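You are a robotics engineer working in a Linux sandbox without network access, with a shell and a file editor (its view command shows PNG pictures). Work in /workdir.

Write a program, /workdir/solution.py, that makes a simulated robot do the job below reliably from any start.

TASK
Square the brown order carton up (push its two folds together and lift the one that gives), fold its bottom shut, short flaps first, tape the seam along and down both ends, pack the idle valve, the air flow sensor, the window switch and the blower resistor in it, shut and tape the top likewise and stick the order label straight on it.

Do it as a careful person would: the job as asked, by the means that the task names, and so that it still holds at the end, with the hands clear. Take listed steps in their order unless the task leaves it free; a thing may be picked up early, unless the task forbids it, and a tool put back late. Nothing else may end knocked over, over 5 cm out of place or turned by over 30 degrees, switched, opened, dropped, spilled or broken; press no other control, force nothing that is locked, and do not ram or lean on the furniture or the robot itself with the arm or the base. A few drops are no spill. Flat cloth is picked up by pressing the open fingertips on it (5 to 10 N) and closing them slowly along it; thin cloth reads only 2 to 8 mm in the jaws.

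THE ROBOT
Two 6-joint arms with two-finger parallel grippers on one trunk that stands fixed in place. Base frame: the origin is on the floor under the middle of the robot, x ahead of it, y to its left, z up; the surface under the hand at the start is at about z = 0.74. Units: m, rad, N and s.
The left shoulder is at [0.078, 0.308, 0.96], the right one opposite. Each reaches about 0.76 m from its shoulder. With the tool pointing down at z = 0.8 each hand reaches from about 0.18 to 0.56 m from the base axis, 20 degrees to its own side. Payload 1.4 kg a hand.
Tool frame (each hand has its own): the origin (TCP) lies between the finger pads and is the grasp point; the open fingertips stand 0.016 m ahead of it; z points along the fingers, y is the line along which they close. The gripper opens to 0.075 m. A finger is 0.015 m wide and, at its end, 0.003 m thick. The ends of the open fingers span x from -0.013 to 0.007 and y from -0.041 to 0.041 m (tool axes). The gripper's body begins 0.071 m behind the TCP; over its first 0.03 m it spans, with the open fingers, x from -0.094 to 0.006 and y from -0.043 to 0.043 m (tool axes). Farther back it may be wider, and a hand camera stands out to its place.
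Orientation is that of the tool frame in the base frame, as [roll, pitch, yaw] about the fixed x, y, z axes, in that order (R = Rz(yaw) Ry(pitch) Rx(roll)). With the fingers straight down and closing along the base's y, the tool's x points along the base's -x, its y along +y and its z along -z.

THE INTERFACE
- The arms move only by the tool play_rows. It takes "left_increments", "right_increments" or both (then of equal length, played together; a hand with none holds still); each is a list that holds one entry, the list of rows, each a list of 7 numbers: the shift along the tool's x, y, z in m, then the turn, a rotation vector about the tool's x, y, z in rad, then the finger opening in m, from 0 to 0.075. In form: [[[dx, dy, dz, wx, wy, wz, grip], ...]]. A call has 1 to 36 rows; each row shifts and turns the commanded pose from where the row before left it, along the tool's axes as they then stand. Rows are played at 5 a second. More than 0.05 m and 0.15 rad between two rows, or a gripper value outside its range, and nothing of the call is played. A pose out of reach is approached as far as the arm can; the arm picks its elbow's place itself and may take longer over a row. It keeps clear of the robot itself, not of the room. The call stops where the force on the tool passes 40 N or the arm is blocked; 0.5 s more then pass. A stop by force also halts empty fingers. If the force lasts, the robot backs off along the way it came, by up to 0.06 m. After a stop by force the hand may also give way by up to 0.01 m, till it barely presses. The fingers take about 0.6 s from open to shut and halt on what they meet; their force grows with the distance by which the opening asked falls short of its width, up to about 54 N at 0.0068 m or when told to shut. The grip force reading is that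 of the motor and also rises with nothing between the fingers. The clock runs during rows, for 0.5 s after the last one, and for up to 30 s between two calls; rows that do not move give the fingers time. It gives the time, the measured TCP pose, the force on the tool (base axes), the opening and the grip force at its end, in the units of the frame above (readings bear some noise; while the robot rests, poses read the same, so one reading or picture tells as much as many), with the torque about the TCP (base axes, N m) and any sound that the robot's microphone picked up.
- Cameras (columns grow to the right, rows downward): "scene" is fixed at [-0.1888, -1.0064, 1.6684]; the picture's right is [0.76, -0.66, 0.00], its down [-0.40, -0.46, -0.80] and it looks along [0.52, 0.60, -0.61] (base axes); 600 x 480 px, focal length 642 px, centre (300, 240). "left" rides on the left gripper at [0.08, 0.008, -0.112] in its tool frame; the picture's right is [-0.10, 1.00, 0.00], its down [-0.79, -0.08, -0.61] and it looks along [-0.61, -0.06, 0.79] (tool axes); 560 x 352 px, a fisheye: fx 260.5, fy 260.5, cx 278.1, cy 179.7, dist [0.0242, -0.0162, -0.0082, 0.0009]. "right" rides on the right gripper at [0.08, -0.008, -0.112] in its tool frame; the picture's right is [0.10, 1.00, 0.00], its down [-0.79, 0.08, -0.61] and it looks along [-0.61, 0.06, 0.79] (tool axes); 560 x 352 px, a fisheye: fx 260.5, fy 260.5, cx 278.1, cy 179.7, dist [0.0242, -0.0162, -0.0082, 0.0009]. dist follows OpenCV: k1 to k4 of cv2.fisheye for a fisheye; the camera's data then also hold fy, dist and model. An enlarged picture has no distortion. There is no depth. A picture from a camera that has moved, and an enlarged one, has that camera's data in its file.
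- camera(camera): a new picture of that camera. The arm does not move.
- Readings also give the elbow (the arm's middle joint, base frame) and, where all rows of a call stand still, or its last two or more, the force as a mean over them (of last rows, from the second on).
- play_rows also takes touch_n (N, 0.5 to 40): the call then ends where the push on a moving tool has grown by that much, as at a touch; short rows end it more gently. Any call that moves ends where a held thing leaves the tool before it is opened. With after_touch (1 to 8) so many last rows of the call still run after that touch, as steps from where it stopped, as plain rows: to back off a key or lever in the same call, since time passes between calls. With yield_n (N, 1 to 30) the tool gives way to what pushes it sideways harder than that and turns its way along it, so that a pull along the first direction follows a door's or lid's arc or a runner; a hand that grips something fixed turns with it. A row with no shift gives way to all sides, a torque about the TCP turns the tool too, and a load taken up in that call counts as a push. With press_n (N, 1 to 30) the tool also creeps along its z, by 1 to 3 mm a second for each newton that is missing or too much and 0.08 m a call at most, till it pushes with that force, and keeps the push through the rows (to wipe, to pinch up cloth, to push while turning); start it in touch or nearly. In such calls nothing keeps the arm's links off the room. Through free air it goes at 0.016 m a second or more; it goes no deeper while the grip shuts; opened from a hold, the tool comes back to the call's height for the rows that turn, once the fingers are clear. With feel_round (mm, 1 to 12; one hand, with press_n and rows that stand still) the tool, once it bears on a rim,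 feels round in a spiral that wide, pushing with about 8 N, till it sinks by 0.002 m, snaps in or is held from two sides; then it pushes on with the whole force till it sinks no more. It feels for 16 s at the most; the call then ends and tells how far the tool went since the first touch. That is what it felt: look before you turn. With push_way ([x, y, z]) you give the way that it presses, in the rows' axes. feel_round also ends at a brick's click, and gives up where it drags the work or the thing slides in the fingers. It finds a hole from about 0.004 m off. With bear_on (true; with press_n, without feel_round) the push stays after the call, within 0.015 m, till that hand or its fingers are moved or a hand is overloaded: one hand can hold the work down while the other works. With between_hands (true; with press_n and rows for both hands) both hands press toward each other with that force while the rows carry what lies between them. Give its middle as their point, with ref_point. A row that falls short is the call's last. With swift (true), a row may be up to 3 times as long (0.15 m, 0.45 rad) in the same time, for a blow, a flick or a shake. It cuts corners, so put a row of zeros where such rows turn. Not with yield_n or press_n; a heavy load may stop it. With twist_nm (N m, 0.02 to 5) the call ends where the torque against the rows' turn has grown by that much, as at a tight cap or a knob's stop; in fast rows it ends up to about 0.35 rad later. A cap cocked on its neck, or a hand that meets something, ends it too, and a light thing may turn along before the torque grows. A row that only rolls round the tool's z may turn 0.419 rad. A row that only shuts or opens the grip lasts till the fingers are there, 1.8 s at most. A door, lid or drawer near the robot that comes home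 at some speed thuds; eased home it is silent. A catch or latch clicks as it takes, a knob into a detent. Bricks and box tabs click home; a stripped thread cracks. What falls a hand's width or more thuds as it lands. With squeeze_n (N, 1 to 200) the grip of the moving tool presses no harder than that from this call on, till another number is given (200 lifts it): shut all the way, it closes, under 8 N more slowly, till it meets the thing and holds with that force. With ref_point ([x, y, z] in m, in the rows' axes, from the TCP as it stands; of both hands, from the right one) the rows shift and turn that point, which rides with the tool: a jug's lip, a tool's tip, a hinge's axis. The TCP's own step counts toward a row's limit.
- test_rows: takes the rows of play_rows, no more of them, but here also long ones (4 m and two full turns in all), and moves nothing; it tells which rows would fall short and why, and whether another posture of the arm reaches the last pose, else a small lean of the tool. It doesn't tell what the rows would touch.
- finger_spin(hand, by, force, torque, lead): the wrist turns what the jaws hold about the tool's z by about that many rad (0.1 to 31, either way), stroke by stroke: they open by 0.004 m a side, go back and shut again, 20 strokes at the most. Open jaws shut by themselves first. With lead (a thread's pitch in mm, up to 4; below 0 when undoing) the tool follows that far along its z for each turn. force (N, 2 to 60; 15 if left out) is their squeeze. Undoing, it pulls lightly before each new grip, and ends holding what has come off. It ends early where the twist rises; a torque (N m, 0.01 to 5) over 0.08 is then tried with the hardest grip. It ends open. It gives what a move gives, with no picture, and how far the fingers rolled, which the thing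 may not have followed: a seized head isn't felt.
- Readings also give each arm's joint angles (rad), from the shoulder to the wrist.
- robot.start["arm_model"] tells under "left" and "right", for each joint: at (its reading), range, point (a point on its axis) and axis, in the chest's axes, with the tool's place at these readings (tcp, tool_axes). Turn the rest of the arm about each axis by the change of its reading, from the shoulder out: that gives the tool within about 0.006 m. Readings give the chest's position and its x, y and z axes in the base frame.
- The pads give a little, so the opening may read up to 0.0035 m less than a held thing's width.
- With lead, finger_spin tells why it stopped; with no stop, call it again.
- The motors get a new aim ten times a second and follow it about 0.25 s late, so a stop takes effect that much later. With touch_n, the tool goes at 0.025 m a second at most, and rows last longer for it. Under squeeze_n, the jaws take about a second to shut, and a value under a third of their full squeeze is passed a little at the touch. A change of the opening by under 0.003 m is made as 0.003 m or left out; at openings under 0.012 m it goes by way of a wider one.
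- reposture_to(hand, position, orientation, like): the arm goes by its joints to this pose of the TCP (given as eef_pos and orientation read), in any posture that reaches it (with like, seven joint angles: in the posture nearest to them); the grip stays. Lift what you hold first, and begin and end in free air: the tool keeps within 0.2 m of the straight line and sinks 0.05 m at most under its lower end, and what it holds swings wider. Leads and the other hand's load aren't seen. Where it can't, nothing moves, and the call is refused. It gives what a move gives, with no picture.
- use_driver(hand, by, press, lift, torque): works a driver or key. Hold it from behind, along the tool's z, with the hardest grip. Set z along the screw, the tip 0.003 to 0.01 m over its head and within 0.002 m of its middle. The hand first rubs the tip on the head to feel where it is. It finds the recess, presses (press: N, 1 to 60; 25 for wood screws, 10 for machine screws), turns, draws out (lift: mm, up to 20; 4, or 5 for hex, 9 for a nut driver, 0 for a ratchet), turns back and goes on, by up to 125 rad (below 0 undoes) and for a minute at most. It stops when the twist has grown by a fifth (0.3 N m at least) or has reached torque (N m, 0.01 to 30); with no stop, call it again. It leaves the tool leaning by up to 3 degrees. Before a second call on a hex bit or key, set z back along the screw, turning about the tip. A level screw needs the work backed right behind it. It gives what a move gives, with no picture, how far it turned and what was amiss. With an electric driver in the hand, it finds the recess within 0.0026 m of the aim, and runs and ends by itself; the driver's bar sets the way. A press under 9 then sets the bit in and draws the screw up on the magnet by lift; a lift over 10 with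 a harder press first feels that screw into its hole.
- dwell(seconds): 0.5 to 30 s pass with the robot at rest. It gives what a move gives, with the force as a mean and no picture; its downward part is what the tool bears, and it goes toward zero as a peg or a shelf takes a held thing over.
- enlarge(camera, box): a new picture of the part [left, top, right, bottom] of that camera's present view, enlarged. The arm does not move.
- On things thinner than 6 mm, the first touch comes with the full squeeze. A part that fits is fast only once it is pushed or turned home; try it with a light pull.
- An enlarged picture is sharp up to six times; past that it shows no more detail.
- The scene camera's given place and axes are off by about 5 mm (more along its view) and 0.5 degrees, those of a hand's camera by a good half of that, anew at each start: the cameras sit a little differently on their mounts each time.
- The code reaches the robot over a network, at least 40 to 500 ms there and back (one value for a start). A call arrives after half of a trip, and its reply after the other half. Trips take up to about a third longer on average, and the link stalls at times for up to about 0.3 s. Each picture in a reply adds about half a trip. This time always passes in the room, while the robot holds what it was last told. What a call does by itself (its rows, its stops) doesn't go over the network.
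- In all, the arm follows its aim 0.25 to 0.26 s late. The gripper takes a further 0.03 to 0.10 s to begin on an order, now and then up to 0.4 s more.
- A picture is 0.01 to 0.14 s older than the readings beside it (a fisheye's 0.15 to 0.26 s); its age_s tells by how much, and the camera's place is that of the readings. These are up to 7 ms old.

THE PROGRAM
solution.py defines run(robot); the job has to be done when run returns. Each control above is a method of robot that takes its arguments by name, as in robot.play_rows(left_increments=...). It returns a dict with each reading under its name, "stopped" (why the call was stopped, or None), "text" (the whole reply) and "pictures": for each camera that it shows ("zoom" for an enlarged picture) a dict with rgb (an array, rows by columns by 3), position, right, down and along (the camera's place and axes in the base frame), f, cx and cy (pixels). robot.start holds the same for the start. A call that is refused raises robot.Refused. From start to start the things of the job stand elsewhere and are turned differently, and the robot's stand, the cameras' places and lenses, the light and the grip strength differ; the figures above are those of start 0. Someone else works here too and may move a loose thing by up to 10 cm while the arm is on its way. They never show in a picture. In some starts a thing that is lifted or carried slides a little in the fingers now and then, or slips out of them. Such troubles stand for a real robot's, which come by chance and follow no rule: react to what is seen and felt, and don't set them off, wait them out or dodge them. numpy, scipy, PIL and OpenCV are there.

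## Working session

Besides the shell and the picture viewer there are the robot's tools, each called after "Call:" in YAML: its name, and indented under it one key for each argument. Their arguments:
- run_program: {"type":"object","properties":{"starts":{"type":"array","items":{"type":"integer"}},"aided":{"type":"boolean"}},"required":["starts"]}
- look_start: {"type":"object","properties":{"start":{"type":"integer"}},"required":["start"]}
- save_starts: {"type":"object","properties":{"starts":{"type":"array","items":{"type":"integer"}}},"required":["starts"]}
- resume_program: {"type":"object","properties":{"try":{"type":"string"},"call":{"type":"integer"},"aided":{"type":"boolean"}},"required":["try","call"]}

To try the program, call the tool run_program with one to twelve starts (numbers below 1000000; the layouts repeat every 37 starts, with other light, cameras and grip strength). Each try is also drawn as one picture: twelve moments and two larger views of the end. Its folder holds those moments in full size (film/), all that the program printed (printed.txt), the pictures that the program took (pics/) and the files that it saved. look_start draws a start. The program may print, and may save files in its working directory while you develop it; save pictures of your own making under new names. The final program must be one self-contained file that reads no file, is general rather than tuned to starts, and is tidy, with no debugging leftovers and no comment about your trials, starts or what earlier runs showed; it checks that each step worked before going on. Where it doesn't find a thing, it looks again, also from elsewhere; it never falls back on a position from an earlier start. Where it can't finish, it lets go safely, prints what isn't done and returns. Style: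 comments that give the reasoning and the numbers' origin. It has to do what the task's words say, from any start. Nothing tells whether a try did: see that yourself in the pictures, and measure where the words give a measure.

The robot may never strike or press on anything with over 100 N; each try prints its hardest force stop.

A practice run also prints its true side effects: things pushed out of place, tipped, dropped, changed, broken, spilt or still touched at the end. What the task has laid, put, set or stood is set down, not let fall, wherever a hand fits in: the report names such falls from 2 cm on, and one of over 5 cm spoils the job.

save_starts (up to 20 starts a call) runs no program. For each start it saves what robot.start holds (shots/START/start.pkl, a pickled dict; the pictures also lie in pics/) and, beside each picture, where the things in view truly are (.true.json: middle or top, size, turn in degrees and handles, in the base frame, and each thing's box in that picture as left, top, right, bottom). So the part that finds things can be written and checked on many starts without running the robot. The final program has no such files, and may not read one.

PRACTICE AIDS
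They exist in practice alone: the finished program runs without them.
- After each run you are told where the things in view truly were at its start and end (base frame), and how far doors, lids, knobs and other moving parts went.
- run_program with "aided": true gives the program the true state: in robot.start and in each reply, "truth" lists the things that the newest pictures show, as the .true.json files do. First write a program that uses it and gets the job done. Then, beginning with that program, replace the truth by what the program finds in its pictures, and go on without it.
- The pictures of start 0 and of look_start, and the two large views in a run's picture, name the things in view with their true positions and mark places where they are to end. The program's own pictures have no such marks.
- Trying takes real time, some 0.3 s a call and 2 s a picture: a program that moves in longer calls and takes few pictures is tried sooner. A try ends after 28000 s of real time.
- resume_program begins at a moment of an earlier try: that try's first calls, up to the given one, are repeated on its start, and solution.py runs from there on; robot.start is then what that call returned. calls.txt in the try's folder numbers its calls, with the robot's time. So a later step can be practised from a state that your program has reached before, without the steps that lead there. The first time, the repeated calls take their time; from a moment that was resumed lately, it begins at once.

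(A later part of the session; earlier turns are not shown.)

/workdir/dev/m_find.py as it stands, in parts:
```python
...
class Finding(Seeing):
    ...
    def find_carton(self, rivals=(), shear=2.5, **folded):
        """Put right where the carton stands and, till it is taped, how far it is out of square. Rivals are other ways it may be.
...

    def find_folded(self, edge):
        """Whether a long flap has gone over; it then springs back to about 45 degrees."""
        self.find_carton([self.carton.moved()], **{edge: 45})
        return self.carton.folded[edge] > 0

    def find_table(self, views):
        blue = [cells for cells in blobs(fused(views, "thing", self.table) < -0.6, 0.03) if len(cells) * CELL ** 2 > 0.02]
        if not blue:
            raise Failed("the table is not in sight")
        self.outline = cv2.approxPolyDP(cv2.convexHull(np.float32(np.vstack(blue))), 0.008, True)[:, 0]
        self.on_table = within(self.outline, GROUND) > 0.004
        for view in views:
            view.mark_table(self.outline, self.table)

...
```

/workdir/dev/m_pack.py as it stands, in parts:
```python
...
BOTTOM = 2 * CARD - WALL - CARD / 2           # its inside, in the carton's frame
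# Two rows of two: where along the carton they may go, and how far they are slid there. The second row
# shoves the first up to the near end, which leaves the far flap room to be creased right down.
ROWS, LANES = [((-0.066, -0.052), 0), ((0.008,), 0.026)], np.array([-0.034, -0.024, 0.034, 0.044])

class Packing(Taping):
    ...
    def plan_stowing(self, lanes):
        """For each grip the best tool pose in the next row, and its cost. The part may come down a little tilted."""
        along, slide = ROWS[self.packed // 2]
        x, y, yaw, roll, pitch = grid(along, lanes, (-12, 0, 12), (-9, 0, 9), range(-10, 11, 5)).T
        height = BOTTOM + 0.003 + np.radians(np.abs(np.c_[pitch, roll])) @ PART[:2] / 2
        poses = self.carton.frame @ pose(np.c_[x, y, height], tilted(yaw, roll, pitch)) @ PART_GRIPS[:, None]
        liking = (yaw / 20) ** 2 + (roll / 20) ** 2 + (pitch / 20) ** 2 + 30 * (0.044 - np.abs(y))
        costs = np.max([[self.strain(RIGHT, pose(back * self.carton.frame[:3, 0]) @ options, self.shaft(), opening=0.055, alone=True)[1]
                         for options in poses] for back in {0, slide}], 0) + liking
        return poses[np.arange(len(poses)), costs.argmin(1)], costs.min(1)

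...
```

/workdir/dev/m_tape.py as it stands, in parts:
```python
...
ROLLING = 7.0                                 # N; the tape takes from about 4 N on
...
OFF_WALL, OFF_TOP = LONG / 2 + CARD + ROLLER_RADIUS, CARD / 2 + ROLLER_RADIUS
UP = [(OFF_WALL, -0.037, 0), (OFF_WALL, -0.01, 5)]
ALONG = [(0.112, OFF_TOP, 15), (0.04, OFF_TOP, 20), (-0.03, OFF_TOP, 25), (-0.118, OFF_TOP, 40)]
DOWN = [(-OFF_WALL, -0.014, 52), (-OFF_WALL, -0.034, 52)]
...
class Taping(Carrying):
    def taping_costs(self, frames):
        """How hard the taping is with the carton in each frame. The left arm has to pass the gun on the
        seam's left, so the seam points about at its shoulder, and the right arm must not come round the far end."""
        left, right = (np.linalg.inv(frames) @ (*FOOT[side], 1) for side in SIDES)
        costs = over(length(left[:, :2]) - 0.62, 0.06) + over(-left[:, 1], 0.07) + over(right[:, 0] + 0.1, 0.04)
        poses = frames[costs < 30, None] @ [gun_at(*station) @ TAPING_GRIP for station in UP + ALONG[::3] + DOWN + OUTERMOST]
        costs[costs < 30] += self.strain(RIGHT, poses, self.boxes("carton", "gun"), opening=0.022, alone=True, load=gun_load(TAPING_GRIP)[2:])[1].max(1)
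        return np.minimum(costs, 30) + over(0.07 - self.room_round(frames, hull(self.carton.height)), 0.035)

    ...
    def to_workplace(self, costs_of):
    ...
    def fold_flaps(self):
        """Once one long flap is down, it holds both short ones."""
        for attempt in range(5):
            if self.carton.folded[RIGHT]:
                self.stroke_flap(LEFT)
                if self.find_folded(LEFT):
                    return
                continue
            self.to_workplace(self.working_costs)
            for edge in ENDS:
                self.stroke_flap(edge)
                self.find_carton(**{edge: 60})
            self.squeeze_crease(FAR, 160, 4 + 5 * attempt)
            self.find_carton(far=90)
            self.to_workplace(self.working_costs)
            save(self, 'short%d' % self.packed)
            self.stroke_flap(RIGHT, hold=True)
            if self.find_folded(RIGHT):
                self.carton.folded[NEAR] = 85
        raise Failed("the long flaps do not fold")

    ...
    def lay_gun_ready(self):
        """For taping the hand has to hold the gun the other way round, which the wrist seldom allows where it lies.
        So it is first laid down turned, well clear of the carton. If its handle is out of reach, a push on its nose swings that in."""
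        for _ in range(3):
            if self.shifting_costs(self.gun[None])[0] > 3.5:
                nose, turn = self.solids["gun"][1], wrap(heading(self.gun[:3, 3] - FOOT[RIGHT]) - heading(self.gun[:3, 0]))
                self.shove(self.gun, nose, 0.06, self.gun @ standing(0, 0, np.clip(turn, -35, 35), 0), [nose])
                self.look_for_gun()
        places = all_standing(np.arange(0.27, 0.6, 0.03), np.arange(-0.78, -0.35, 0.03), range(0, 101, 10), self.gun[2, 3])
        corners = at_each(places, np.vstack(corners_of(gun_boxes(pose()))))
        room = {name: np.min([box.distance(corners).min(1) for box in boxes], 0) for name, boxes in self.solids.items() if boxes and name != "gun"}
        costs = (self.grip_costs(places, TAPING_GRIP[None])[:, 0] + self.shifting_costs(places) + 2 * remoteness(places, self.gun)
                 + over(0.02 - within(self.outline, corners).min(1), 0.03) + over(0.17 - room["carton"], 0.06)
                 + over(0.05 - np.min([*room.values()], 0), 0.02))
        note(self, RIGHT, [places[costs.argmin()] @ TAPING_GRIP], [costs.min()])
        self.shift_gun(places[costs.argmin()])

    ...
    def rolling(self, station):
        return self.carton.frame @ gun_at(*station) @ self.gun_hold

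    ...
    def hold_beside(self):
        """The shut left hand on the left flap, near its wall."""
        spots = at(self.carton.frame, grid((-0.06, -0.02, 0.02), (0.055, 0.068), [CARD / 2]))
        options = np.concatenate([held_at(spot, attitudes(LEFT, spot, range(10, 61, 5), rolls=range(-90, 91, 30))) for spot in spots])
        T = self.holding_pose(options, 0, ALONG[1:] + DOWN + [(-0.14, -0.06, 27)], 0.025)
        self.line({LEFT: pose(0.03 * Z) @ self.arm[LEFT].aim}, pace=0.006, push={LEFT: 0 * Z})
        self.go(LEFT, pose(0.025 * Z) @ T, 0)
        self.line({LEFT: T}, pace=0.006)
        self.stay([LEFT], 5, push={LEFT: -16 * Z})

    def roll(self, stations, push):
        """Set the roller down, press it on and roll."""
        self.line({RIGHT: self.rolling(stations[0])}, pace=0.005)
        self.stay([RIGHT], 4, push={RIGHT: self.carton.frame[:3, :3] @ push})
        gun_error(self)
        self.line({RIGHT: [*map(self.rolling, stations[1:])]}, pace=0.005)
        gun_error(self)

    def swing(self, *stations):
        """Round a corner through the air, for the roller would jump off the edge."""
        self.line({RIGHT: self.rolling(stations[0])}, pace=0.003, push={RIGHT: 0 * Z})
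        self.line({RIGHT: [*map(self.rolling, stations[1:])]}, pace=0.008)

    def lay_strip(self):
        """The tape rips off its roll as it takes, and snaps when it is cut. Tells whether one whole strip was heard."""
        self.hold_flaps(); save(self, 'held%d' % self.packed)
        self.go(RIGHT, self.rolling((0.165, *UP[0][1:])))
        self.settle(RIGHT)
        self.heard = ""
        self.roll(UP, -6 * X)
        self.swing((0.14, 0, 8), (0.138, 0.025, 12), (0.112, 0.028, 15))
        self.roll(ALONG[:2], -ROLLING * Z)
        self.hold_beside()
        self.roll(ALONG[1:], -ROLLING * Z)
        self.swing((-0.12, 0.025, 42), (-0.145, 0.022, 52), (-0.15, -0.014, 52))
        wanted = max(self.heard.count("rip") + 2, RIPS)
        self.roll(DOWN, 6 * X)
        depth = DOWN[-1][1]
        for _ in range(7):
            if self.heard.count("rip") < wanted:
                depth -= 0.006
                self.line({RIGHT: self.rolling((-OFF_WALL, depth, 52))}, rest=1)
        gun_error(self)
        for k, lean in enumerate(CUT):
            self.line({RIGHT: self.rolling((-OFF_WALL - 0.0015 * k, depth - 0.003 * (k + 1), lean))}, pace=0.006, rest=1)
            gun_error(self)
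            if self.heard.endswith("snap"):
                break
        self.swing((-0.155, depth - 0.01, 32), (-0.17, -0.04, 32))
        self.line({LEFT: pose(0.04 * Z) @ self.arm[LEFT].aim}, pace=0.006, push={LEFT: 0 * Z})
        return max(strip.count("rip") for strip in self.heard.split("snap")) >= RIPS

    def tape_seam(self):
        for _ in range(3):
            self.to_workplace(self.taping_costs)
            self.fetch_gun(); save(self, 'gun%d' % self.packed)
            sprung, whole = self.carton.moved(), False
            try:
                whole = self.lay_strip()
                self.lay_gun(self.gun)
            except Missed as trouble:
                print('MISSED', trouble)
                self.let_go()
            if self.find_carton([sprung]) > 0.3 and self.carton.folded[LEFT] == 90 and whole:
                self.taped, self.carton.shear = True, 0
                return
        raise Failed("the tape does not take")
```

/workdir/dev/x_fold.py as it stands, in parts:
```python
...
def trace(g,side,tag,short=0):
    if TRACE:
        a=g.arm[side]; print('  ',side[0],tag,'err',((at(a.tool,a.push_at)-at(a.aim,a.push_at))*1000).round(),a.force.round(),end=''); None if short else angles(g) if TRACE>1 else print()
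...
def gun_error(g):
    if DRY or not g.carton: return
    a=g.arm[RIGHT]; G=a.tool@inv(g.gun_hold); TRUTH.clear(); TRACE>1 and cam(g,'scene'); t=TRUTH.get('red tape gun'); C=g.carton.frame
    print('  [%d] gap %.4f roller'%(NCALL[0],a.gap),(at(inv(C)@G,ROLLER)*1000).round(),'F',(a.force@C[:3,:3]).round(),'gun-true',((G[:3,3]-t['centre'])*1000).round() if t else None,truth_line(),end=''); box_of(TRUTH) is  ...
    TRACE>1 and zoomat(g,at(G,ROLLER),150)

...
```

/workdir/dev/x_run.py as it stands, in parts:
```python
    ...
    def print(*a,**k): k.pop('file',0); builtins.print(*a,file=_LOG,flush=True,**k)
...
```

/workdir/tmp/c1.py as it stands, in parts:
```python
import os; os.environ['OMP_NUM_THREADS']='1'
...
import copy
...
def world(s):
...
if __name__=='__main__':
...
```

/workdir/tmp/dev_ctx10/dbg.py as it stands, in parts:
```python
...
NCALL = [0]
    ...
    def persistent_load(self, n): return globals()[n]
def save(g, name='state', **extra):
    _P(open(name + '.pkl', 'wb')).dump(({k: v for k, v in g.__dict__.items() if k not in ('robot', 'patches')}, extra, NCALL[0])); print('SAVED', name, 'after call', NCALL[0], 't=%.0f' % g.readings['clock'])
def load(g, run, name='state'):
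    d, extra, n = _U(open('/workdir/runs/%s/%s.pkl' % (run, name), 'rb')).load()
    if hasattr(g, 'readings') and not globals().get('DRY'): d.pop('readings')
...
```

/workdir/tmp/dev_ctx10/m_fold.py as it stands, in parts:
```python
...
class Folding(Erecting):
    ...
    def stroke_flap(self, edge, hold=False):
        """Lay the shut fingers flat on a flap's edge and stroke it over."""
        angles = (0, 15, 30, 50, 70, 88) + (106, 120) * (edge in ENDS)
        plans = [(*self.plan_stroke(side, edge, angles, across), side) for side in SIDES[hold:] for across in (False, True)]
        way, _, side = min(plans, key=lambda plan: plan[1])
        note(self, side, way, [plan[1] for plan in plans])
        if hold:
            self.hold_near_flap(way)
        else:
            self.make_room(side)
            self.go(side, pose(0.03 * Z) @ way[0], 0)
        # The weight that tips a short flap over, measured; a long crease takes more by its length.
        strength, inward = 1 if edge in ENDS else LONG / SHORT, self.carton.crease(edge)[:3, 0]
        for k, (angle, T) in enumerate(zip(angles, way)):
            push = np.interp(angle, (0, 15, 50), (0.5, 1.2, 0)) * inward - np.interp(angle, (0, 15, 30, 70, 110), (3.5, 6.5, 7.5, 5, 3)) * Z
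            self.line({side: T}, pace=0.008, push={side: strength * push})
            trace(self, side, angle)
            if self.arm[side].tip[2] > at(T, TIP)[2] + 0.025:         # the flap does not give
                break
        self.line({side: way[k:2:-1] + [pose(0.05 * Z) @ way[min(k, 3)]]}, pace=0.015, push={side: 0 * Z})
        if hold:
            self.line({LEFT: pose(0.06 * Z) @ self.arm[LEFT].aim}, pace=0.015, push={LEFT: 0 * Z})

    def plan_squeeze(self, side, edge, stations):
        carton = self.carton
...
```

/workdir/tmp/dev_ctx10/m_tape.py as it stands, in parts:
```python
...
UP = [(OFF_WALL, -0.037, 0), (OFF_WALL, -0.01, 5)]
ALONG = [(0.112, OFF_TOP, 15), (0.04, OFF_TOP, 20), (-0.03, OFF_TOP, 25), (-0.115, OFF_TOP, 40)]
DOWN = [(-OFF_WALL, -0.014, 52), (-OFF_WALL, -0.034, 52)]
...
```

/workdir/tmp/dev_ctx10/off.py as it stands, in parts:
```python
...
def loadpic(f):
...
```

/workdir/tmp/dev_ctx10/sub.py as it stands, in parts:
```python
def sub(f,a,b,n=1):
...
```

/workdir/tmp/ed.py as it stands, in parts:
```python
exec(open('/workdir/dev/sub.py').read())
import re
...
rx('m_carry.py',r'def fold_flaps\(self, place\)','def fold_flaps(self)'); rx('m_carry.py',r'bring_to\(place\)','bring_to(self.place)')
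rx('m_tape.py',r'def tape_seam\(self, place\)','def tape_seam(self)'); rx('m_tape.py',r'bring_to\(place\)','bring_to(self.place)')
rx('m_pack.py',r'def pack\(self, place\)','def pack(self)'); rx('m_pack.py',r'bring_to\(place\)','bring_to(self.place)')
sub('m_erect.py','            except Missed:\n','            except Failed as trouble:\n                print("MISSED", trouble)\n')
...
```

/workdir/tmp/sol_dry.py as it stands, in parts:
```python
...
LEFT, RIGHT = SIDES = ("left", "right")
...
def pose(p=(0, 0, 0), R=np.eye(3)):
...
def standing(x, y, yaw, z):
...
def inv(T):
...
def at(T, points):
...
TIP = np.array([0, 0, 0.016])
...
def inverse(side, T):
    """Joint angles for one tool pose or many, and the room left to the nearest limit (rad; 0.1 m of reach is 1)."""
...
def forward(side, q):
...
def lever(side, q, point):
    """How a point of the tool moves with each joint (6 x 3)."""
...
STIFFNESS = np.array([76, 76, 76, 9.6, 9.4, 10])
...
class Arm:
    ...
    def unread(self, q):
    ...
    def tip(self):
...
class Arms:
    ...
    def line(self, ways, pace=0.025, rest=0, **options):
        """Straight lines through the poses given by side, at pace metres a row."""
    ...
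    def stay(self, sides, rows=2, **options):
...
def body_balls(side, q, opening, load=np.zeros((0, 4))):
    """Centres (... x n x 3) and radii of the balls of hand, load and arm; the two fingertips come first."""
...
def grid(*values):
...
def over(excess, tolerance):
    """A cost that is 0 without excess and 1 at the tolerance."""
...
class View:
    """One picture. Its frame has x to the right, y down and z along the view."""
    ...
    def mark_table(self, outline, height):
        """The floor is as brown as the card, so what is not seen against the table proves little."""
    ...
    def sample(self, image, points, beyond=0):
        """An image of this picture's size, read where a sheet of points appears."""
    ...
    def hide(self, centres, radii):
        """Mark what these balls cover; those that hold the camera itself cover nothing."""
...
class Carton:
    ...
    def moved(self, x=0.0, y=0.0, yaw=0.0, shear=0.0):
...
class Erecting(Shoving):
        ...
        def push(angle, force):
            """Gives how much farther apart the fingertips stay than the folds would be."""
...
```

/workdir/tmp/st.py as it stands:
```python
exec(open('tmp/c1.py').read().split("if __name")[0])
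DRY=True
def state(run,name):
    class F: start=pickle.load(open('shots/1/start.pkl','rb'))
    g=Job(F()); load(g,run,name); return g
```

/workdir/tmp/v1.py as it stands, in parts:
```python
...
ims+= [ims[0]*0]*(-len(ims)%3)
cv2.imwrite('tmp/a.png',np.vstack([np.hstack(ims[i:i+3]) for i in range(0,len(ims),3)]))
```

```bash
cd /workdir; python3 - <<'E'
exec(open('/workdir/dev/sub.py').read())
sub('m_pack.py','ROWS, LANES = [((-0.066, -0.052), 0), ((0.008,), 0.026)]','ROWS, LANES = [(-0.063, 0), (0.012, 0.026)]')
sub('m_pack.py','grid(along, lanes,','grid([along], lanes,')
sub('m_pack.py','where along the carton they may go','where along the carton they go')
sub('m_fold.py','''stroke it over."""
        angles = (0, 15,''','''stroke it over. Tells whether it gave."""
        angles = (min(self.carton.folded[edge], 12), 15,''')
sub('m_fold.py','''            trace(self, side, angle)
            if self.arm[side].tip[2] > at(T, TIP)[2] + 0.025:         # the flap does not give
                break
''','''            trace(self, side, angle)
            if edge in SIDES and self.arm[side].tip[2] > at(T, TIP)[2] + 0.016:       # it is wedged on a short flap
                self.stay([side], 10, push={side: strength * push - 10 * Z})
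                trace(self, side, 'harder')
            gave = self.arm[side].tip[2] < at(T, TIP)[2] + 0.025
            if not gave:
                break
''')
sub('m_fold.py','''push={LEFT: 0 * Z})

    def plan_squeeze''','''push={LEFT: 0 * Z})
        return gave

    def fold_long_flap(self, edge):
        """Tells whether it has gone over; it then springs back to about 45 degrees, and else to about 12."""
        gave = self.stroke_flap(edge, hold=edge == RIGHT)
        self.carton.folded[edge] = 12
        self.find_carton([self.carton.moved()] * int(gave), **{edge: 45 if gave else 12})
        return self.carton.folded[edge] == 45

    def plan_squeeze''')
s=open('dev/m_find.py').read(); a=s.index('    def find_folded'); b=s.index('    def find_table'); open('dev/m_find.py','w').write(s[:a]+s[b:])
sub('m_tape.py','''            if self.carton.folded[RIGHT]:
                self.stroke_flap(LEFT)
                if self.find_folded(LEFT):
                    return''','''            if self.carton.folded[RIGHT] >= 45:
                if self.fold_long_flap(LEFT):
                    return''')
sub('m_tape.py','''            self.stroke_flap(RIGHT, hold=True)
            if self.find_folded(RIGHT):''','''            if self.fold_long_flap(RIGHT):''')
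sub('m_tape.py',"self.find_carton(**{edge: 60})","self.find_carton(**{edge: 60 if self.carton.folded[edge] == 0 else 80})")
sub('m_tape.py',"for attempt in range(5):\n            if self.carton.folded","for attempt in range(6):\n            if self.carton.folded")
sub('m_tape.py','(-0.118, OFF_TOP, 40)','(-0.115, OFF_TOP, 40)')
s=open('dev/m_tape.py').read(); a=s.index('    def roll(self'); b=s.index('    def swing')
s=s[:a]+'''    def roller(self):
        """Where it is, in the carton's frame."""
        return at(inv(self.carton.frame) @ self.arm[RIGHT].tool, self.arm[RIGHT].push_at)

    def press_on(self, station, push):
        self.line({RIGHT: self.rolling(station)}, pace=0.005)
        self.stay([RIGHT], 4, push={RIGHT: self.carton.frame[:3, :3] @ push})
        gun_error(self)

    def roll(self, *stations):
        """The drag bends the wrist aside, by about 0.005 for each newton. So the hand pushes back towards the seam."""
        for station in stations:
            back = np.clip(-self.roller()[1] / 0.005, -2, 2) * self.carton.frame[:3, 1]
            self.line({RIGHT: self.rolling(station)}, pace=0.005, push={RIGHT: self.arm[RIGHT].push + back})
            gun_error(self)

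'''+s[b:]
open('dev/m_tape.py','w').write(s)
sub('m_tape.py','''        self.roll(UP, -6 * X)
''','''        self.press_on(UP[0], -6 * X)
        self.roll(UP[1])
        # The touch tells where the ends are; the joints give unseen by 0.005 under this push.
        self.carton.frame = self.carton.frame @ pose(np.clip(self.roller()[0] - OFF_WALL + 0.006, -0.015, 0.025) * X)
''')
sub('m_tape.py','''        self.roll(ALONG[:2], -ROLLING * Z)
        self.hold_beside()
        self.roll(ALONG[1:], -ROLLING * Z)
''','''        self.press_on(ALONG[0], -ROLLING * Z)
        self.roll(ALONG[1])
        self.hold_beside()
        self.roll(*ALONG[2:])
''')
sub('m_tape.py','''        self.roll(DOWN, 6 * X)
''','''        self.press_on(DOWN[0], 6 * X)
        self.roll(DOWN[1])
''')
sub('m_tape.py','''if self.heard.count("rip") < wanted:''','''if self.heard.count("rip") < wanted and "snap" not in self.heard:''')
sub('m_tape.py','''        for _ in range(3):
            self.to_workplace(self.taping_costs)''','''        """The tape only takes within half its width of the seam. After a broken strip the gun is aimed a little aside."""
        for aside in (0, 0.007, -0.007, 0):
            self.to_workplace(self.taping_costs)''')
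sub('m_tape.py','''            sprung, whole = self.carton.moved(), False
''','''            sprung, whole = self.carton.moved(), False
            self.carton.frame = self.carton.frame @ pose(aside * Y)
''')
sub('m_tape.py',"(-0.03, OFF_TOP, 25), ","(-0.02, OFF_TOP, 24), (-0.07, OFF_TOP, 32), ")
sub('m_tape.py',"ALONG[::3]","ALONG[::4]")
sub('dbg.py',"def save(g, name='state', **extra):\n","def save(g, name='state', **extra):\n    import os\n    if os.path.exists(name + '.pkl'): name += '_%d' % NCALL[0]\n")
E
cat > tmp/e3.py <<'E'
exec(open('tmp/st.py').read())
for run,n in (('079_start46','held0'),('079_start40','held4')):
    g=state(run,n); a=g.arm[RIGHT]
    for s in UP+ALONG+DOWN:
        q=inverse(RIGHT,g.rolling(s))[0]; L=lever(RIGHT,q,a.push_at)@g.carton.frame[:3,:3]; C=L.T@(L/STIFFNESS[:,None]); print((C[1]*1000).round(1),end=' ')
    print()
E
python3 tmp/e3.py; sed -n '/^== 6/,/^== 7/p' runs/079_start46/log.txt | cut -c1-190;  cat dev/m_carry.py
```

```text
[1.7 5.6 3.7] [1.4 6.1 4.2] [1.1 7.3 5.6] [1.1 8.5 7.1] [0.1 9.7 8.2] [-2.6 10.4  7.9] [-5.   9.5  5.7] [-6.3  8.5  2.8] [-6.3  8.7  2.9] 
[1.7 5.3 3.6] [1.5 5.8 4.1] [1.4 6.9 5.5] [1.8 8.3 7.3] [ 0.8 10.   8.7] [-2.7 11.   8.4] [-5.8  9.5  5.3] [-7.   8.1  1.7] [-7.1  8.3  1.7] 
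== 6 turning it over [267] t=599
  cost here 119.1 best 0.2
shove left[   0.   1081.99 1090.65] [(22, 36, 35)]
  shove from [ 0.486 -0.151] -41 to [ 0.531 -0.112] -60 goal [ 0.48 -0.15] -70
  seen [276] t=626 match 0.993 [ 0.525 -0.105  0.861] yaw -60.9 shear 0.0 moved [-6.  7.] | true rbf=92 lw=88 [ 1.  5. -9.] 0.5
  rivals [(22080, 4726, np.float64(0.89))]
  cost here 0.0 best 0.0
SAVED shoved after call 276 t=626
quarter_turn right[0.01] [(19, 75, -13)]
   l up err [ 7. -9. 14.] [-7.  0.  1.]
   r up err [-14.  24.   8.] [-10.   2.  -0.]
   t=658.5 bbf=90 fbf=90 lbf=90 rbf=90 lw=89  box [ 0.508 -0.137  0.822] yaw -56.4 z [-0.83 -0.55  0.  ]
  seen [294] t=670 match 0.984 [ 0.543 -0.143  0.815] yaw -67.0 shear 0.0 moved [-19. -59.] | true lw=89 [-1.  4. -7.] 0.1
  rivals [(20706, 0, np.float64(0.0)), (20332, -3937, np.float64(-0.97)), (20366, 0, np.float64(0.0)), (20700, 0, np.float64(0.0))]
quarter_turn right[0.] [(13, 71, -26)]
   l up err [10. -5.  6.] [-2.  2. -3.]
   r up err [-11.  14.  29.] [ 8. -4.  8.]
   t=689.5 bbf=90 fbf=90 lbf=90 rbf=90 lw=89  box [ 0.484 -0.178  0.822] yaw -79.1 z [-0.98 -0.19  0.  ]
  seen [312] t=701 match 0.967 [ 0.451 -0.19   0.778] yaw -81.1 shear 0.0 moved [-52. -30.] | true lw=89 [-41.  -3. -61.] -0.1
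  rivals [(26232, 0, np.float64(0.0)), (25919, 0, np.float64(0.0)), (25922, 0, np.float64(0.0)), (26182, -3948, np.float64(-0.99))]
SAVED s7 after call 312 t=701
== 7 packing the parts [312] t=701

# ------------------------------------------------------------------ carrying and turning the carton

class Carrying(Folding):

    def places(self, yaws):
        """Frames in which the carton would stand on the table, and the room round each."""
        frames = all_standing(np.arange(0.3, 0.63, 0.02), np.arange(-0.5, 0.2, 0.025), yaws, self.table + self.carton.height)
        room = self.room_round(frames, hull(self.carton.height))
        return frames[room > 0.02], room[room > 0.02]

    def carried(self, place):
        """The carton's frames on its way to a place, in sixths, its lowest corner 0.025 over the table."""
        middle, points = pose(-WALL / 2 * Z), hull(self.carton.height).corners()
        frames = [between(self.carton.frame @ middle, place @ middle, t) @ inv(middle) for t in np.linspace(0, 1, 7)]
        return np.array([pose((self.table + 0.025 - at(frame, points)[:, 2].min()) * Z) @ frame for frame in frames] + [place])

    def pinches(self):
        """The best holds on the middle of a long flap, where a lift does not shear the carton. Of a lying carton
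        it is the upper one; the jaws may meet it up to 45 degrees too steep, for they tip the carton up anyway."""
        carton, found = self.carton, []
        lying = carton.frame[2, 2] < 0.5
        holds = grid((-0.025, 0, 0.025), range(-70, 71, 10), (1, -1))
        for side, edge, sixths in product(SIDES, SIDES, range(4 if lying else 1)):
            if carton.crease(edge)[2, 3] > self.table + 0.05:
                meets, grips = (astride(holds, carton, edge, 0, lean, FLAP - BITE) for lean in (-15 * sixths, 0))
                boxes = self.boxes("carton") + carton.boxes(**{edge: 180})
                costs = np.maximum(*(self.strain(side, pose(back * carton.frame[:3, 2]) @ meets, boxes, opening=0.045, alone=True)[1]
                                     for back in (0, 0.04)))
                costs += 10 * np.abs(holds[:, 0]) + (holds[:, 1] / 100) ** 2 + 0.1 * sixths ** 2
                found += [(costs[k], side, sixths, meets[k], inv(carton.frame) @ grips[k]) for k in np.argsort(costs)[:20]]
        return [pinch for pinch in found if pinch[0] < min(pinch[0] for pinch in found) + 2]

    def plan_carry(self, goal):
        """The hold and the way that bring the carton nearest to the goal."""
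        carton, yaw = self.carton, heading(self.carton.frame[:3, 0])
        goal = goal @ pose(R=rot(Z, 180 * (goal[:3, 0] @ carton.frame[:3, 0] < 0)))
        places = np.concatenate([[goal], self.places(yaw + np.arange(-60, 61, 20))[0]])
        shortfall, plans = remoteness(places, goal), []
        shortfall = 8 * shortfall + (shortfall > 0.005)
        for cost, side, sixths, meet, grip in self.pinches():
            room = inverse(side, pose(0.05 * Z) @ places @ grip)[1]
            for k in np.argsort(shortfall + over(0.2 - room, 0.12))[[0, 1, 5, 25, 125]]:
                frames = self.carried(places[k])[sixths:]
                worst = self.strain(side, frames @ grip, self.boxes("carton"), opening=0, alone=True)[1].max()
                cramped = over(0.025 - self.room_round(frames[1:], hull(carton.height), 1).min(), 0.015)
                plans.append((cost + worst + cramped + shortfall[k], side, meet, grip, frames))
        return min(plans, key=lambda plan: plan[0])

    def carry_towards(self, goal):
        """Take the carton by a long flap, stand it up if it lies, and carry it as near to the goal as one hold allows."""
        carton = self.carton
        cost, side, meet, grip, frames = self.plan_carry(goal)
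        arm, askew = self.arm[side], apart(meet, carton.frame @ grip)[1]
        note(self, side, [meet, frames[-1] @ grip], [cost, 1000 + np.degrees(askew), 1000 + remoteness(frames[-1], goal)])
        self.make_room(side)
        self.go(side, pose(0.04 * carton.frame[:3, 2]) @ meet, 0.045)
        self.settle(side, within=0.003)
        self.line({side: meet}, pace=0.012)
        # Jaws that meet the flap askew bend it up as they shut, so they rise meanwhile.
        gap = 2 * CARD + BITE * np.tan(askew)
        self.set_grip(side, gap, 2, squeeze_n=30)
        self.line({side: pose((FLAP - BITE) * np.sin(askew) * Z) @ meet}, pace=0.005, grip={side: (gap, 0)})
        self.grasp(side, (CARD / 4, 3 * CARD), 30)
        trace(self, side, 'pinch %.4f' % arm.gap)
        arm.weight = CARTON_WEIGHT
        try:
            self.line({side: list(frames[:-1] @ grip)}, pace=0.018)
            trace(self, side, 'over %.4f' % arm.gap)
            self.line({side: frames[-1] @ grip}, pace=0.008)
        finally:
            carton.frame = arm.tool @ inv(grip)
        arm.empty()
        self.set_grip(side, 0.04)
        self.line({side: pose(0.045 * Z) @ arm.aim})
        self.expect(Carton(frames[-1] @ pose(R=rot(Z, 180 * (frames[-1][:3, 0] @ goal[:3, 0] < 0))), carton.height, carton.shear, carton.folded))

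    def move_towards(self, goal):
        if self.packed or self.carton.folded[RIGHT]:              # too heavy to hang by a flap, or without a standing one
            return self.shove_carton(goal)
        try:
            self.carry_towards(goal)
            self.find_carton(shear=5)
        except Missed:
            self.find_fallen(2)

    def find_fallen(self, count):
        """It lies on one of that many sides."""
        self.carton, *rivals = self.carton.resting(self.table)[:count]
        self.expect(self.carton)
        self.let_go()
        self.find_carton(rivals, shear=5)

    def plan_turn(self, frame, pivot, goal):
        """Where the fingertips go on the short walls, the moves that they make together, and the cost."""
        start, end, axis = at(frame, pivot), at(goal, pivot), frame[:3, 0]
        reach = np.hypot(SHORT / 2 + CARD + abs(pivot[1]), self.carton.height + pivot[2])
        moves = [pose(), pose((*end[:2], self.table + reach + 0.015) - start), pose(end - start)]
        tips, costs = {}, []
        for side in SIDES:
            outward = axis * np.sign(axis[1] * FOOT[side][1])
            spot = start + (LONG / 2 + CARD) * outward
            R = attitudes(side, spot, range(-30, 81, 10), range(-70, 71, 10))
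            R = R[rise(R, outward) > 8]
            # The carton swings round, so the hand keeps behind the whole plane of its wall.
            balls = hand_balls(0)[6:]
            R = R[(((balls[:, :3] - TIP) @ np.swapaxes(R, 1, 2)) @ outward - balls[:, 3]).min(1) > 0.008]
            off = pose(0.025 * outward)
            tips[side], cost = self.easiest(side, poking(spot, R, outward), moves + [off, moves[-1] @ off], self.boxes("carton"),
                                            over(25 - rise(R, outward), 25), opening=0, alone=True)
            costs.append(cost)
        return tips, moves, max(costs)

    def quarter_turn(self, pivot, goal):
        """Two fingertips take the carton by its short walls, off its balance, and lift: it swings round under them."""
        carton, axis = self.carton, self.carton.frame[:3, 0]
        tips, moves, cost = self.plan_turn(carton.frame, pivot, goal)
        outward = {side: axis * np.sign(axis[1] * FOOT[side][1]) for side in SIDES}
        note(self, RIGHT, [tips[RIGHT]], [cost])
        self.go_both({side: pose(0.025 * outward[side]) @ tips[side] for side in SIDES})
        self.settle(*SIDES)
        self.line(tips, pace=0.005)
        self.stay(SIDES, 4, push={side: -5 * outward[side] for side in SIDES})
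        for arm in self.arm.values():
            arm.weight, arm.weight_at = CARTON_WEIGHT / 2, TIP
        self.line({side: moves[1] @ tips[side] for side in SIDES}, pace=0.006, rest=5)
        trace(self, LEFT, 'up'); trace(self, RIGHT, 'up'); TRACE and box_true(self)
        self.line({side: moves[2] @ tips[side] for side in SIDES}, pace=0.006)
        for arm in self.arm.values():
            arm.weight = 0
        self.stay(SIDES, 4, push=dict.fromkeys(SIDES, 0 * Z))
        self.line({side: pose(0.025 * outward[side]) @ moves[2] @ tips[side] for side in SIDES}, pace=0.012)
        self.expect(Carton(goal, carton.height, carton.shear, carton.folded))

    def onto_side(self, frame):
        """The pivot, level with the balance of the carton, that lays it on a long wall in its place, and how it then lies."""
        height = self.carton.height
        return (0, -0.06, -0.064), frame @ pose((0, height / 2, SHORT / 2 + CARD - height), rot(X, -90))

    def turning_cost(self, frame):
        return self.plan_turn(frame, *self.onto_side(frame))[2] + over(0.06 - self.room_round(frame[None], hull(self.carton.height))[0], 0.04)

    def turn_upright(self):
        """The taped bottom makes the carton stiff enough to be held between two fingertips. First it is shoved
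        round until its ends face the two hands."""
        for attempt in range(12):
            frame, height = self.carton.frame, self.carton.height
            if frame[2, 2] < -0.5:
                return self.expect(Carton(frame @ pose(-WALL * Z, rot(X, 180)), WALL + CARD / 2))
            if frame[2, 2] > 0.5:
                places, room = self.places(range(-95, -69, 5))
                places = places[np.argsort(over(0.08 - room, 0.04) + 8 * remoteness(places, frame))[:60:5]]
                goal = self.better_place(frame, places, self.turning_cost, 0.2 * 1.5 ** attempt)
                if goal is not None:
                    self.shove_carton(goal)
                    continue
                save(self, 'shoved')
                self.quarter_turn(*self.onto_side(frame))
            else:
                way = np.sign(frame[2, 1])
                self.quarter_turn((0, 0, 0.012 - WALL), frame @ pose((0, -way * (SHORT + CARD) / 2, -height / 2), rot(X, 90 * way)))
            self.find_carton(self.carton.resting(self.table)[1:])
        raise Failed("the carton cannot be turned over")
```

```bash
cd /workdir; sed -i 's|by about 0.005 for each newton|by about 0.006 for each newton|; s|-self.roller()\[1\] / 0.005|-self.roller()[1] / 0.006|' dev/m_tape.py; cat tmp/sv.py; sed -n '/^class Box/,/^TRUNK\|^FINGER/p' dev/m_body.py; python3 - <<'E'
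import glob,re,cv2,numpy as np
ims=[]
for d in sorted(glob.glob('runs/07[4-9]_*')):
    try: L=open(d+'/log.txt').read().split('\n')
    except: continue
    for i,l in enumerate(L):
        if l.startswith('  rivals') and l.count('np.float')>=4:
            n=int(re.search(r'\[(\d+)\]',L[i-1]).group(1)); im=cv2.imread(d+'/seen%04d.jpg'%n); print(d,n,im.shape[1]//560,L[i-1].split('|')[1],re.sub(r', np.float64\([^)]*\)','',l))
            o=cv2.resize(im[:,:560],None,fx=.62,fy=.62); cv2.putText(o,d[5:]+' %d'%n,(5,15),0,.5,(0,255,255),2); ims.append(o)
ims+=[ims[0]*0]*(-len(ims)%4); cv2.imwrite('tmp/a.png',np.vstack([np.hstack(ims[i:i+4]) for i in range(0,len(ims),4)]))
E
```

```text
exec(open('tmp/top.py').read().split("if __name__=='__main__': sheet")[0])
import re
def survey_of(d):
    s=int(re.search(r'start(\d+)',d)[1])%37
    class F: start=pickle.load(open('shots/%d/start.pkl'%s,'rb'))
    g=Job(F()); load(g,d.split('/')[-1],'found'); views=[]
    for f in [f for f in sorted(glob.glob(d+'/pics/*.png')) if not f.split('/')[-1].startswith('000')][:14]:
        p=loadpic(f); side=f.split('_')[-1][:-4]; v=View(side,p); a=g.arm[side]
        nominal=g.eye[side][0]@inv(a.mount); q=inverse(side,v.frame@inv(nominal))[0]; a.sliding=np.zeros(6); q=q+a.unread(q)
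        v.joints,v.frame=q,forward(side,q)@g.eye[side][0]; views.append(v)
    for k,v in enumerate(views):
        for w in views[k//2*2:k//2*2+2]: v.hide(*body_balls(w.name,w.joints,0))
    return g,views
def gmap(m): return cv2.resize(np.uint8(127+127*np.clip(m,-1,1))[::-1,::-1],None,fx=2,fy=2,interpolation=0)
if __name__=='__main__':
    ims=[]
    for d in sys.argv[1:]:
        g,views=survey_of('runs/'+d); g.solids={'trunk':TRUNK}; g.table=.74; g.survey=lambda:views
        t=fused(views,'thing',.74); g.find_all()
        ims+=[gmap(t),gmap(fused(views,'part',g.table+PART[2]/2))]
    sheet(ims,2)
class Box:
    """A box, given by a frame and its lowest and highest corner in that frame."""

    SIGNS = np.array([[x, y, z] for x in (-1, 1) for y in (-1, 1) for z in (-1, 1)])

    def __init__(self, frame, low, high):
        self.frame = frame @ pose((np.asarray(low) + high) / 2)
        self.half = (np.asarray(high) - low) / 2

    def distance(self, points):
        """Below 0 inside."""
        beyond = np.abs((points - self.frame[:3, 3]) @ self.frame[:3, :3]) - self.half
        return length(np.maximum(beyond, 0)) + np.minimum(beyond.max(-1), 0)

    def entry(self, starts, ways, margin=0.0):
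        """After how many of their ways rays enter the box; infinite where they miss it."""
        ways = ways @ self.frame[:3, :3] + 1e-9
        middle, half = (self.frame[:3, 3] - starts) @ self.frame[:3, :3] / ways, (self.half + margin) / np.abs(ways)
        first = np.maximum((middle - half).max(-1), 0)
        return np.where(first < (middle + half).min(-1), first, np.inf)

    def corners(self):
        return at(self.frame, self.SIGNS * self.half)

    def points(self):
        return at(self.frame, grid(*(np.linspace(-1, 1, count) for count in (7, 5, 4))) * self.half)

    def placed(self, frame):
        return Box(frame @ self.frame, -self.half, self.half)


# The beam that carries both arms, and the mast behind them, as the scene camera shows them.
TRUNK = [Box(pose(), (-0.1, -0.44, 0.77), (0.17, 0.44, 0.85)), Box(pose(), (-0.1, -0.07, 0), (0.04, 0.07, 1.7))]
runs/077_start38 325 1  true lw=88 [-81. -22. -12.] 2.5   rivals [(21987, -444), (21609, -4379), (21679, -168), (21836, -216)]
runs/077_start38 344 2  true lw=88 [-1. 12. -7.] -0.4   rivals [(31852, -18), (31556, -5299), (31443, -521), (32043, -2118)]
runs/077_start40 282 2  true lw=88 [17.  6. -6.] 1.6   rivals [(46659, -293), (45406, -10303), (45420, -426), (46348, -714)]
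runs/077_start40 301 2  true lw=88 [21.  5. -7.] -0.2   rivals [(45163, -63), (44296, -711), (44507, -1227), (45177, -4728)]
runs/077_start45 286 2  true lw=89 [ 3.  8. -9.] 1.4   rivals [(47309, -8), (46426, -10045), (46435, -461), (46835, -765)]
runs/077_start45 304 2  true lw=89 [ 0.  7. -9.] 1.8   rivals [(26880, 278), (26369, -1513), (26313, -3683), (26904, -2813)]
runs/077_start46 377 1  true lw=88 [-3.  5. -7.] 0.4   rivals [(21986, 280), (21424, -5527), (21499, -193), (21907, -133)]
runs/077_start46 395 2  true lw=88 [-2.  5. -7.] 0.0   rivals [(33333, 356), (32562, -191), (32547, -4492), (33272, -1792)]
runs/079_start40 273 2  true lw=90 [17.  6. -7.] 1.8   rivals [(40518, -1518), (41824, -2034), (41841, 0), (40161, 0)]
runs/079_start46 294 1  true lw=89 [-1.  4. -7.] 0.1   rivals [(20706, 0), (20332, -3937), (20366, 0), (20700, 0)]
runs/079_start46 312 2  true lw=89 [-41.  -3. -61.] -0.1   rivals [(26232, 0), (25919, 0), (25922, 0), (26182, -3948)]
```

View /workdir/tmp/a.png

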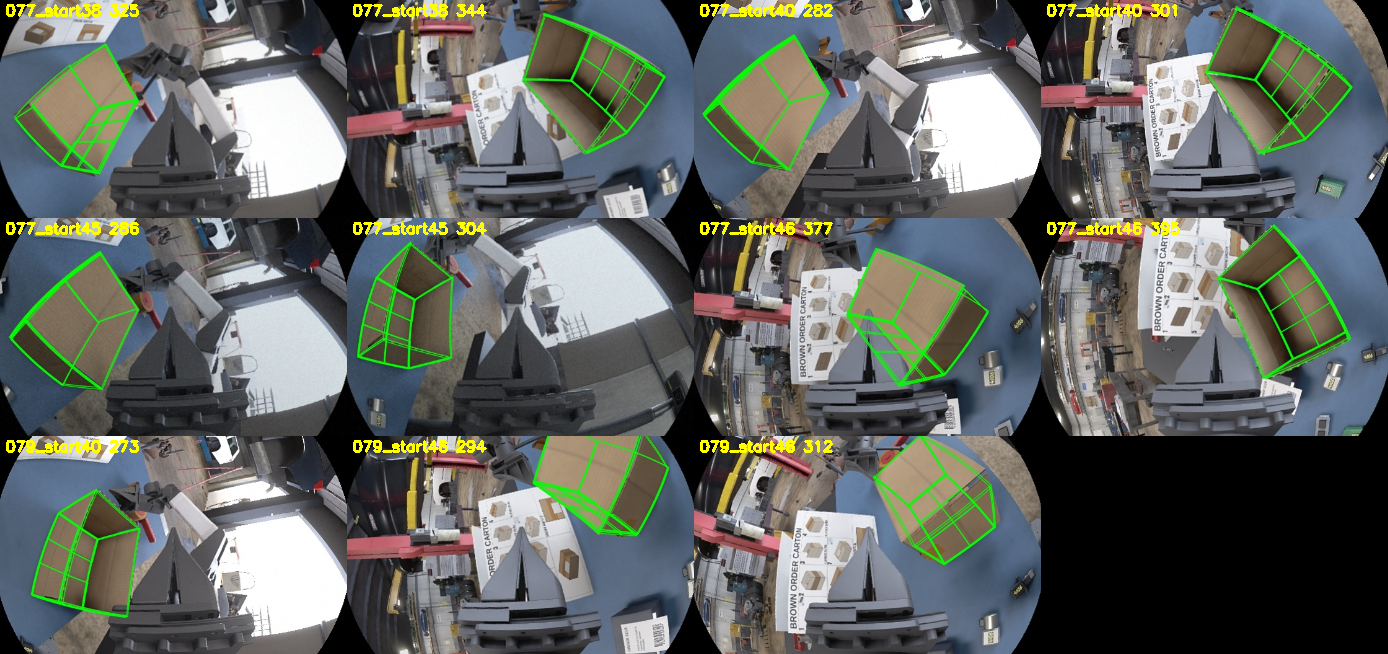

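```bash
cd /workdir; sed -n '309,313p' runs/079_start46/calls.txt | cut -c1-200; cat > tmp/rv.py <<'E'
exec(open('tmp/st.py').read())
import re,glob
def views_before(d,n,count,g):
    """the last count hand views up to call n"""
    calls=[l for l in open(d+'/calls.txt').read().split('\n') if l.strip()]; k=0; files=[]
    pics=sorted([f for f in glob.glob(d+'/pics/*.png') if '/000_' not in f],key=lambda f:int(f.split('/')[-1].split('_')[0]))
    cams=[l for l in calls if re.search(r'camera|enlarge',l)]
    num=lambda l:int(re.search(r'\d+',l)[0])
    sel=[f for f,l in zip(pics,cams) if num(l)<=n][-count:]; views=[]
    for f in sel:
        p=loadpic(f); side=f.split('_')[-1][:-4]; v=View(side,p); a=g.arm[side]
        nominal=g.eye[side][0]@inv(a.mount); q=inverse(side,v.frame@inv(nominal))[0]; a.sliding=np.zeros(6); q=q+a.unread(q)
        v.joints,v.frame=q,forward(side,q)@g.eye[side][0]; v.hide(*body_balls(side,q,0)); v.mark_table(g.outline,g.table); views.append(v)
    return views
E
cat > tmp/e4.py <<'E'
exec(open('tmp/rv.py').read())
for d in sorted(glob.glob('runs/07[4-9]_*')):
    try: L=open(d+'/log.txt').read().split('\n')
    except: continue
    for i,l in enumerate(L):
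        if l.startswith('  rivals') and l.count('np.float')>=4:
            n=int(re.search(r'\[(\d+)\]',L[i-1]).group(1)); k=cv2.imread(d+'/seen%04d.jpg'%n).shape[1]//560
            m=np.array(re.search(r'match \S+ \[([^]]*)\]',L[i-1])[1].split(),float); yaw=float(re.search(r'yaw (\S+)',L[i-1])[1])
            g=state(d[5:],'found'); lying=m[2]>.8; F=standing(*m[:2],yaw,g.table+(.176 if lying else .188))@pose(-.0425*lying*Y)
            out=[]
            for v in views_before(d,n,k,g):
                P=at(F,grid(np.linspace(-.1,.1,20),np.linspace(-.065,.065,14),[0]))[None]
                x=v.sample(np.where(v.hidden,np.nan,v.light),P,np.nan)[0]; x=x[np.isfinite(x)]
                out.append('%s n%d std %.3f iq %.2f mean %.2f'%(v.name[0],len(x),x.std(),np.ptp(np.percentile(x,[15,85])),x.mean()))
            print(d[5:],n,'lying' if lying else 'up   ',out)
E
python3 tmp/e4.py
```

```text
309 700.0 s play_rows
310 701.2 s dwell
311 701.5 s camera
312 701.9 s camera
313 715.3 s play_rows
077_start38 325 lying ['l n271 std 0.131 iq 0.14 mean 0.25']
077_start38 344 up    ['l n280 std 0.381 iq 0.72 mean -0.35', 'r n280 std 0.203 iq 0.34 mean 0.29']
077_start40 282 lying ['l n280 std 0.038 iq 0.08 mean 0.31', 'r n172 std 0.023 iq 0.05 mean 0.24']
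077_start40 301 up    ['l n280 std 0.395 iq 0.72 mean -0.39', 'r n4 std 0.371 iq 0.58 mean -0.70']
077_start45 286 lying ['l n280 std 0.042 iq 0.08 mean 0.30', 'r n145 std 0.031 iq 0.06 mean 0.16']
077_start45 304 up    ['l n280 std 0.205 iq 0.47 mean -0.13', 'r n256 std 0.161 iq 0.26 mean 0.24']
077_start46 377 lying ['l n223 std 0.017 iq 0.03 mean 0.28']
077_start46 395 up    ['l n280 std 0.443 iq 0.94 mean -0.48', 'r n273 std 0.181 iq 0.31 mean 0.28']
079_start40 273 up    ['l n280 std 0.246 iq 0.57 mean -0.21', 'r n101 std 0.580 iq 1.28 mean -0.49']
079_start46 294 lying ['l n246 std 0.024 iq 0.05 mean 0.29']
079_start46 312 up    ['l n280 std 0.085 iq 0.05 mean 0.30', 'r n78 std 0.026 iq 0.06 mean 0.36']
```

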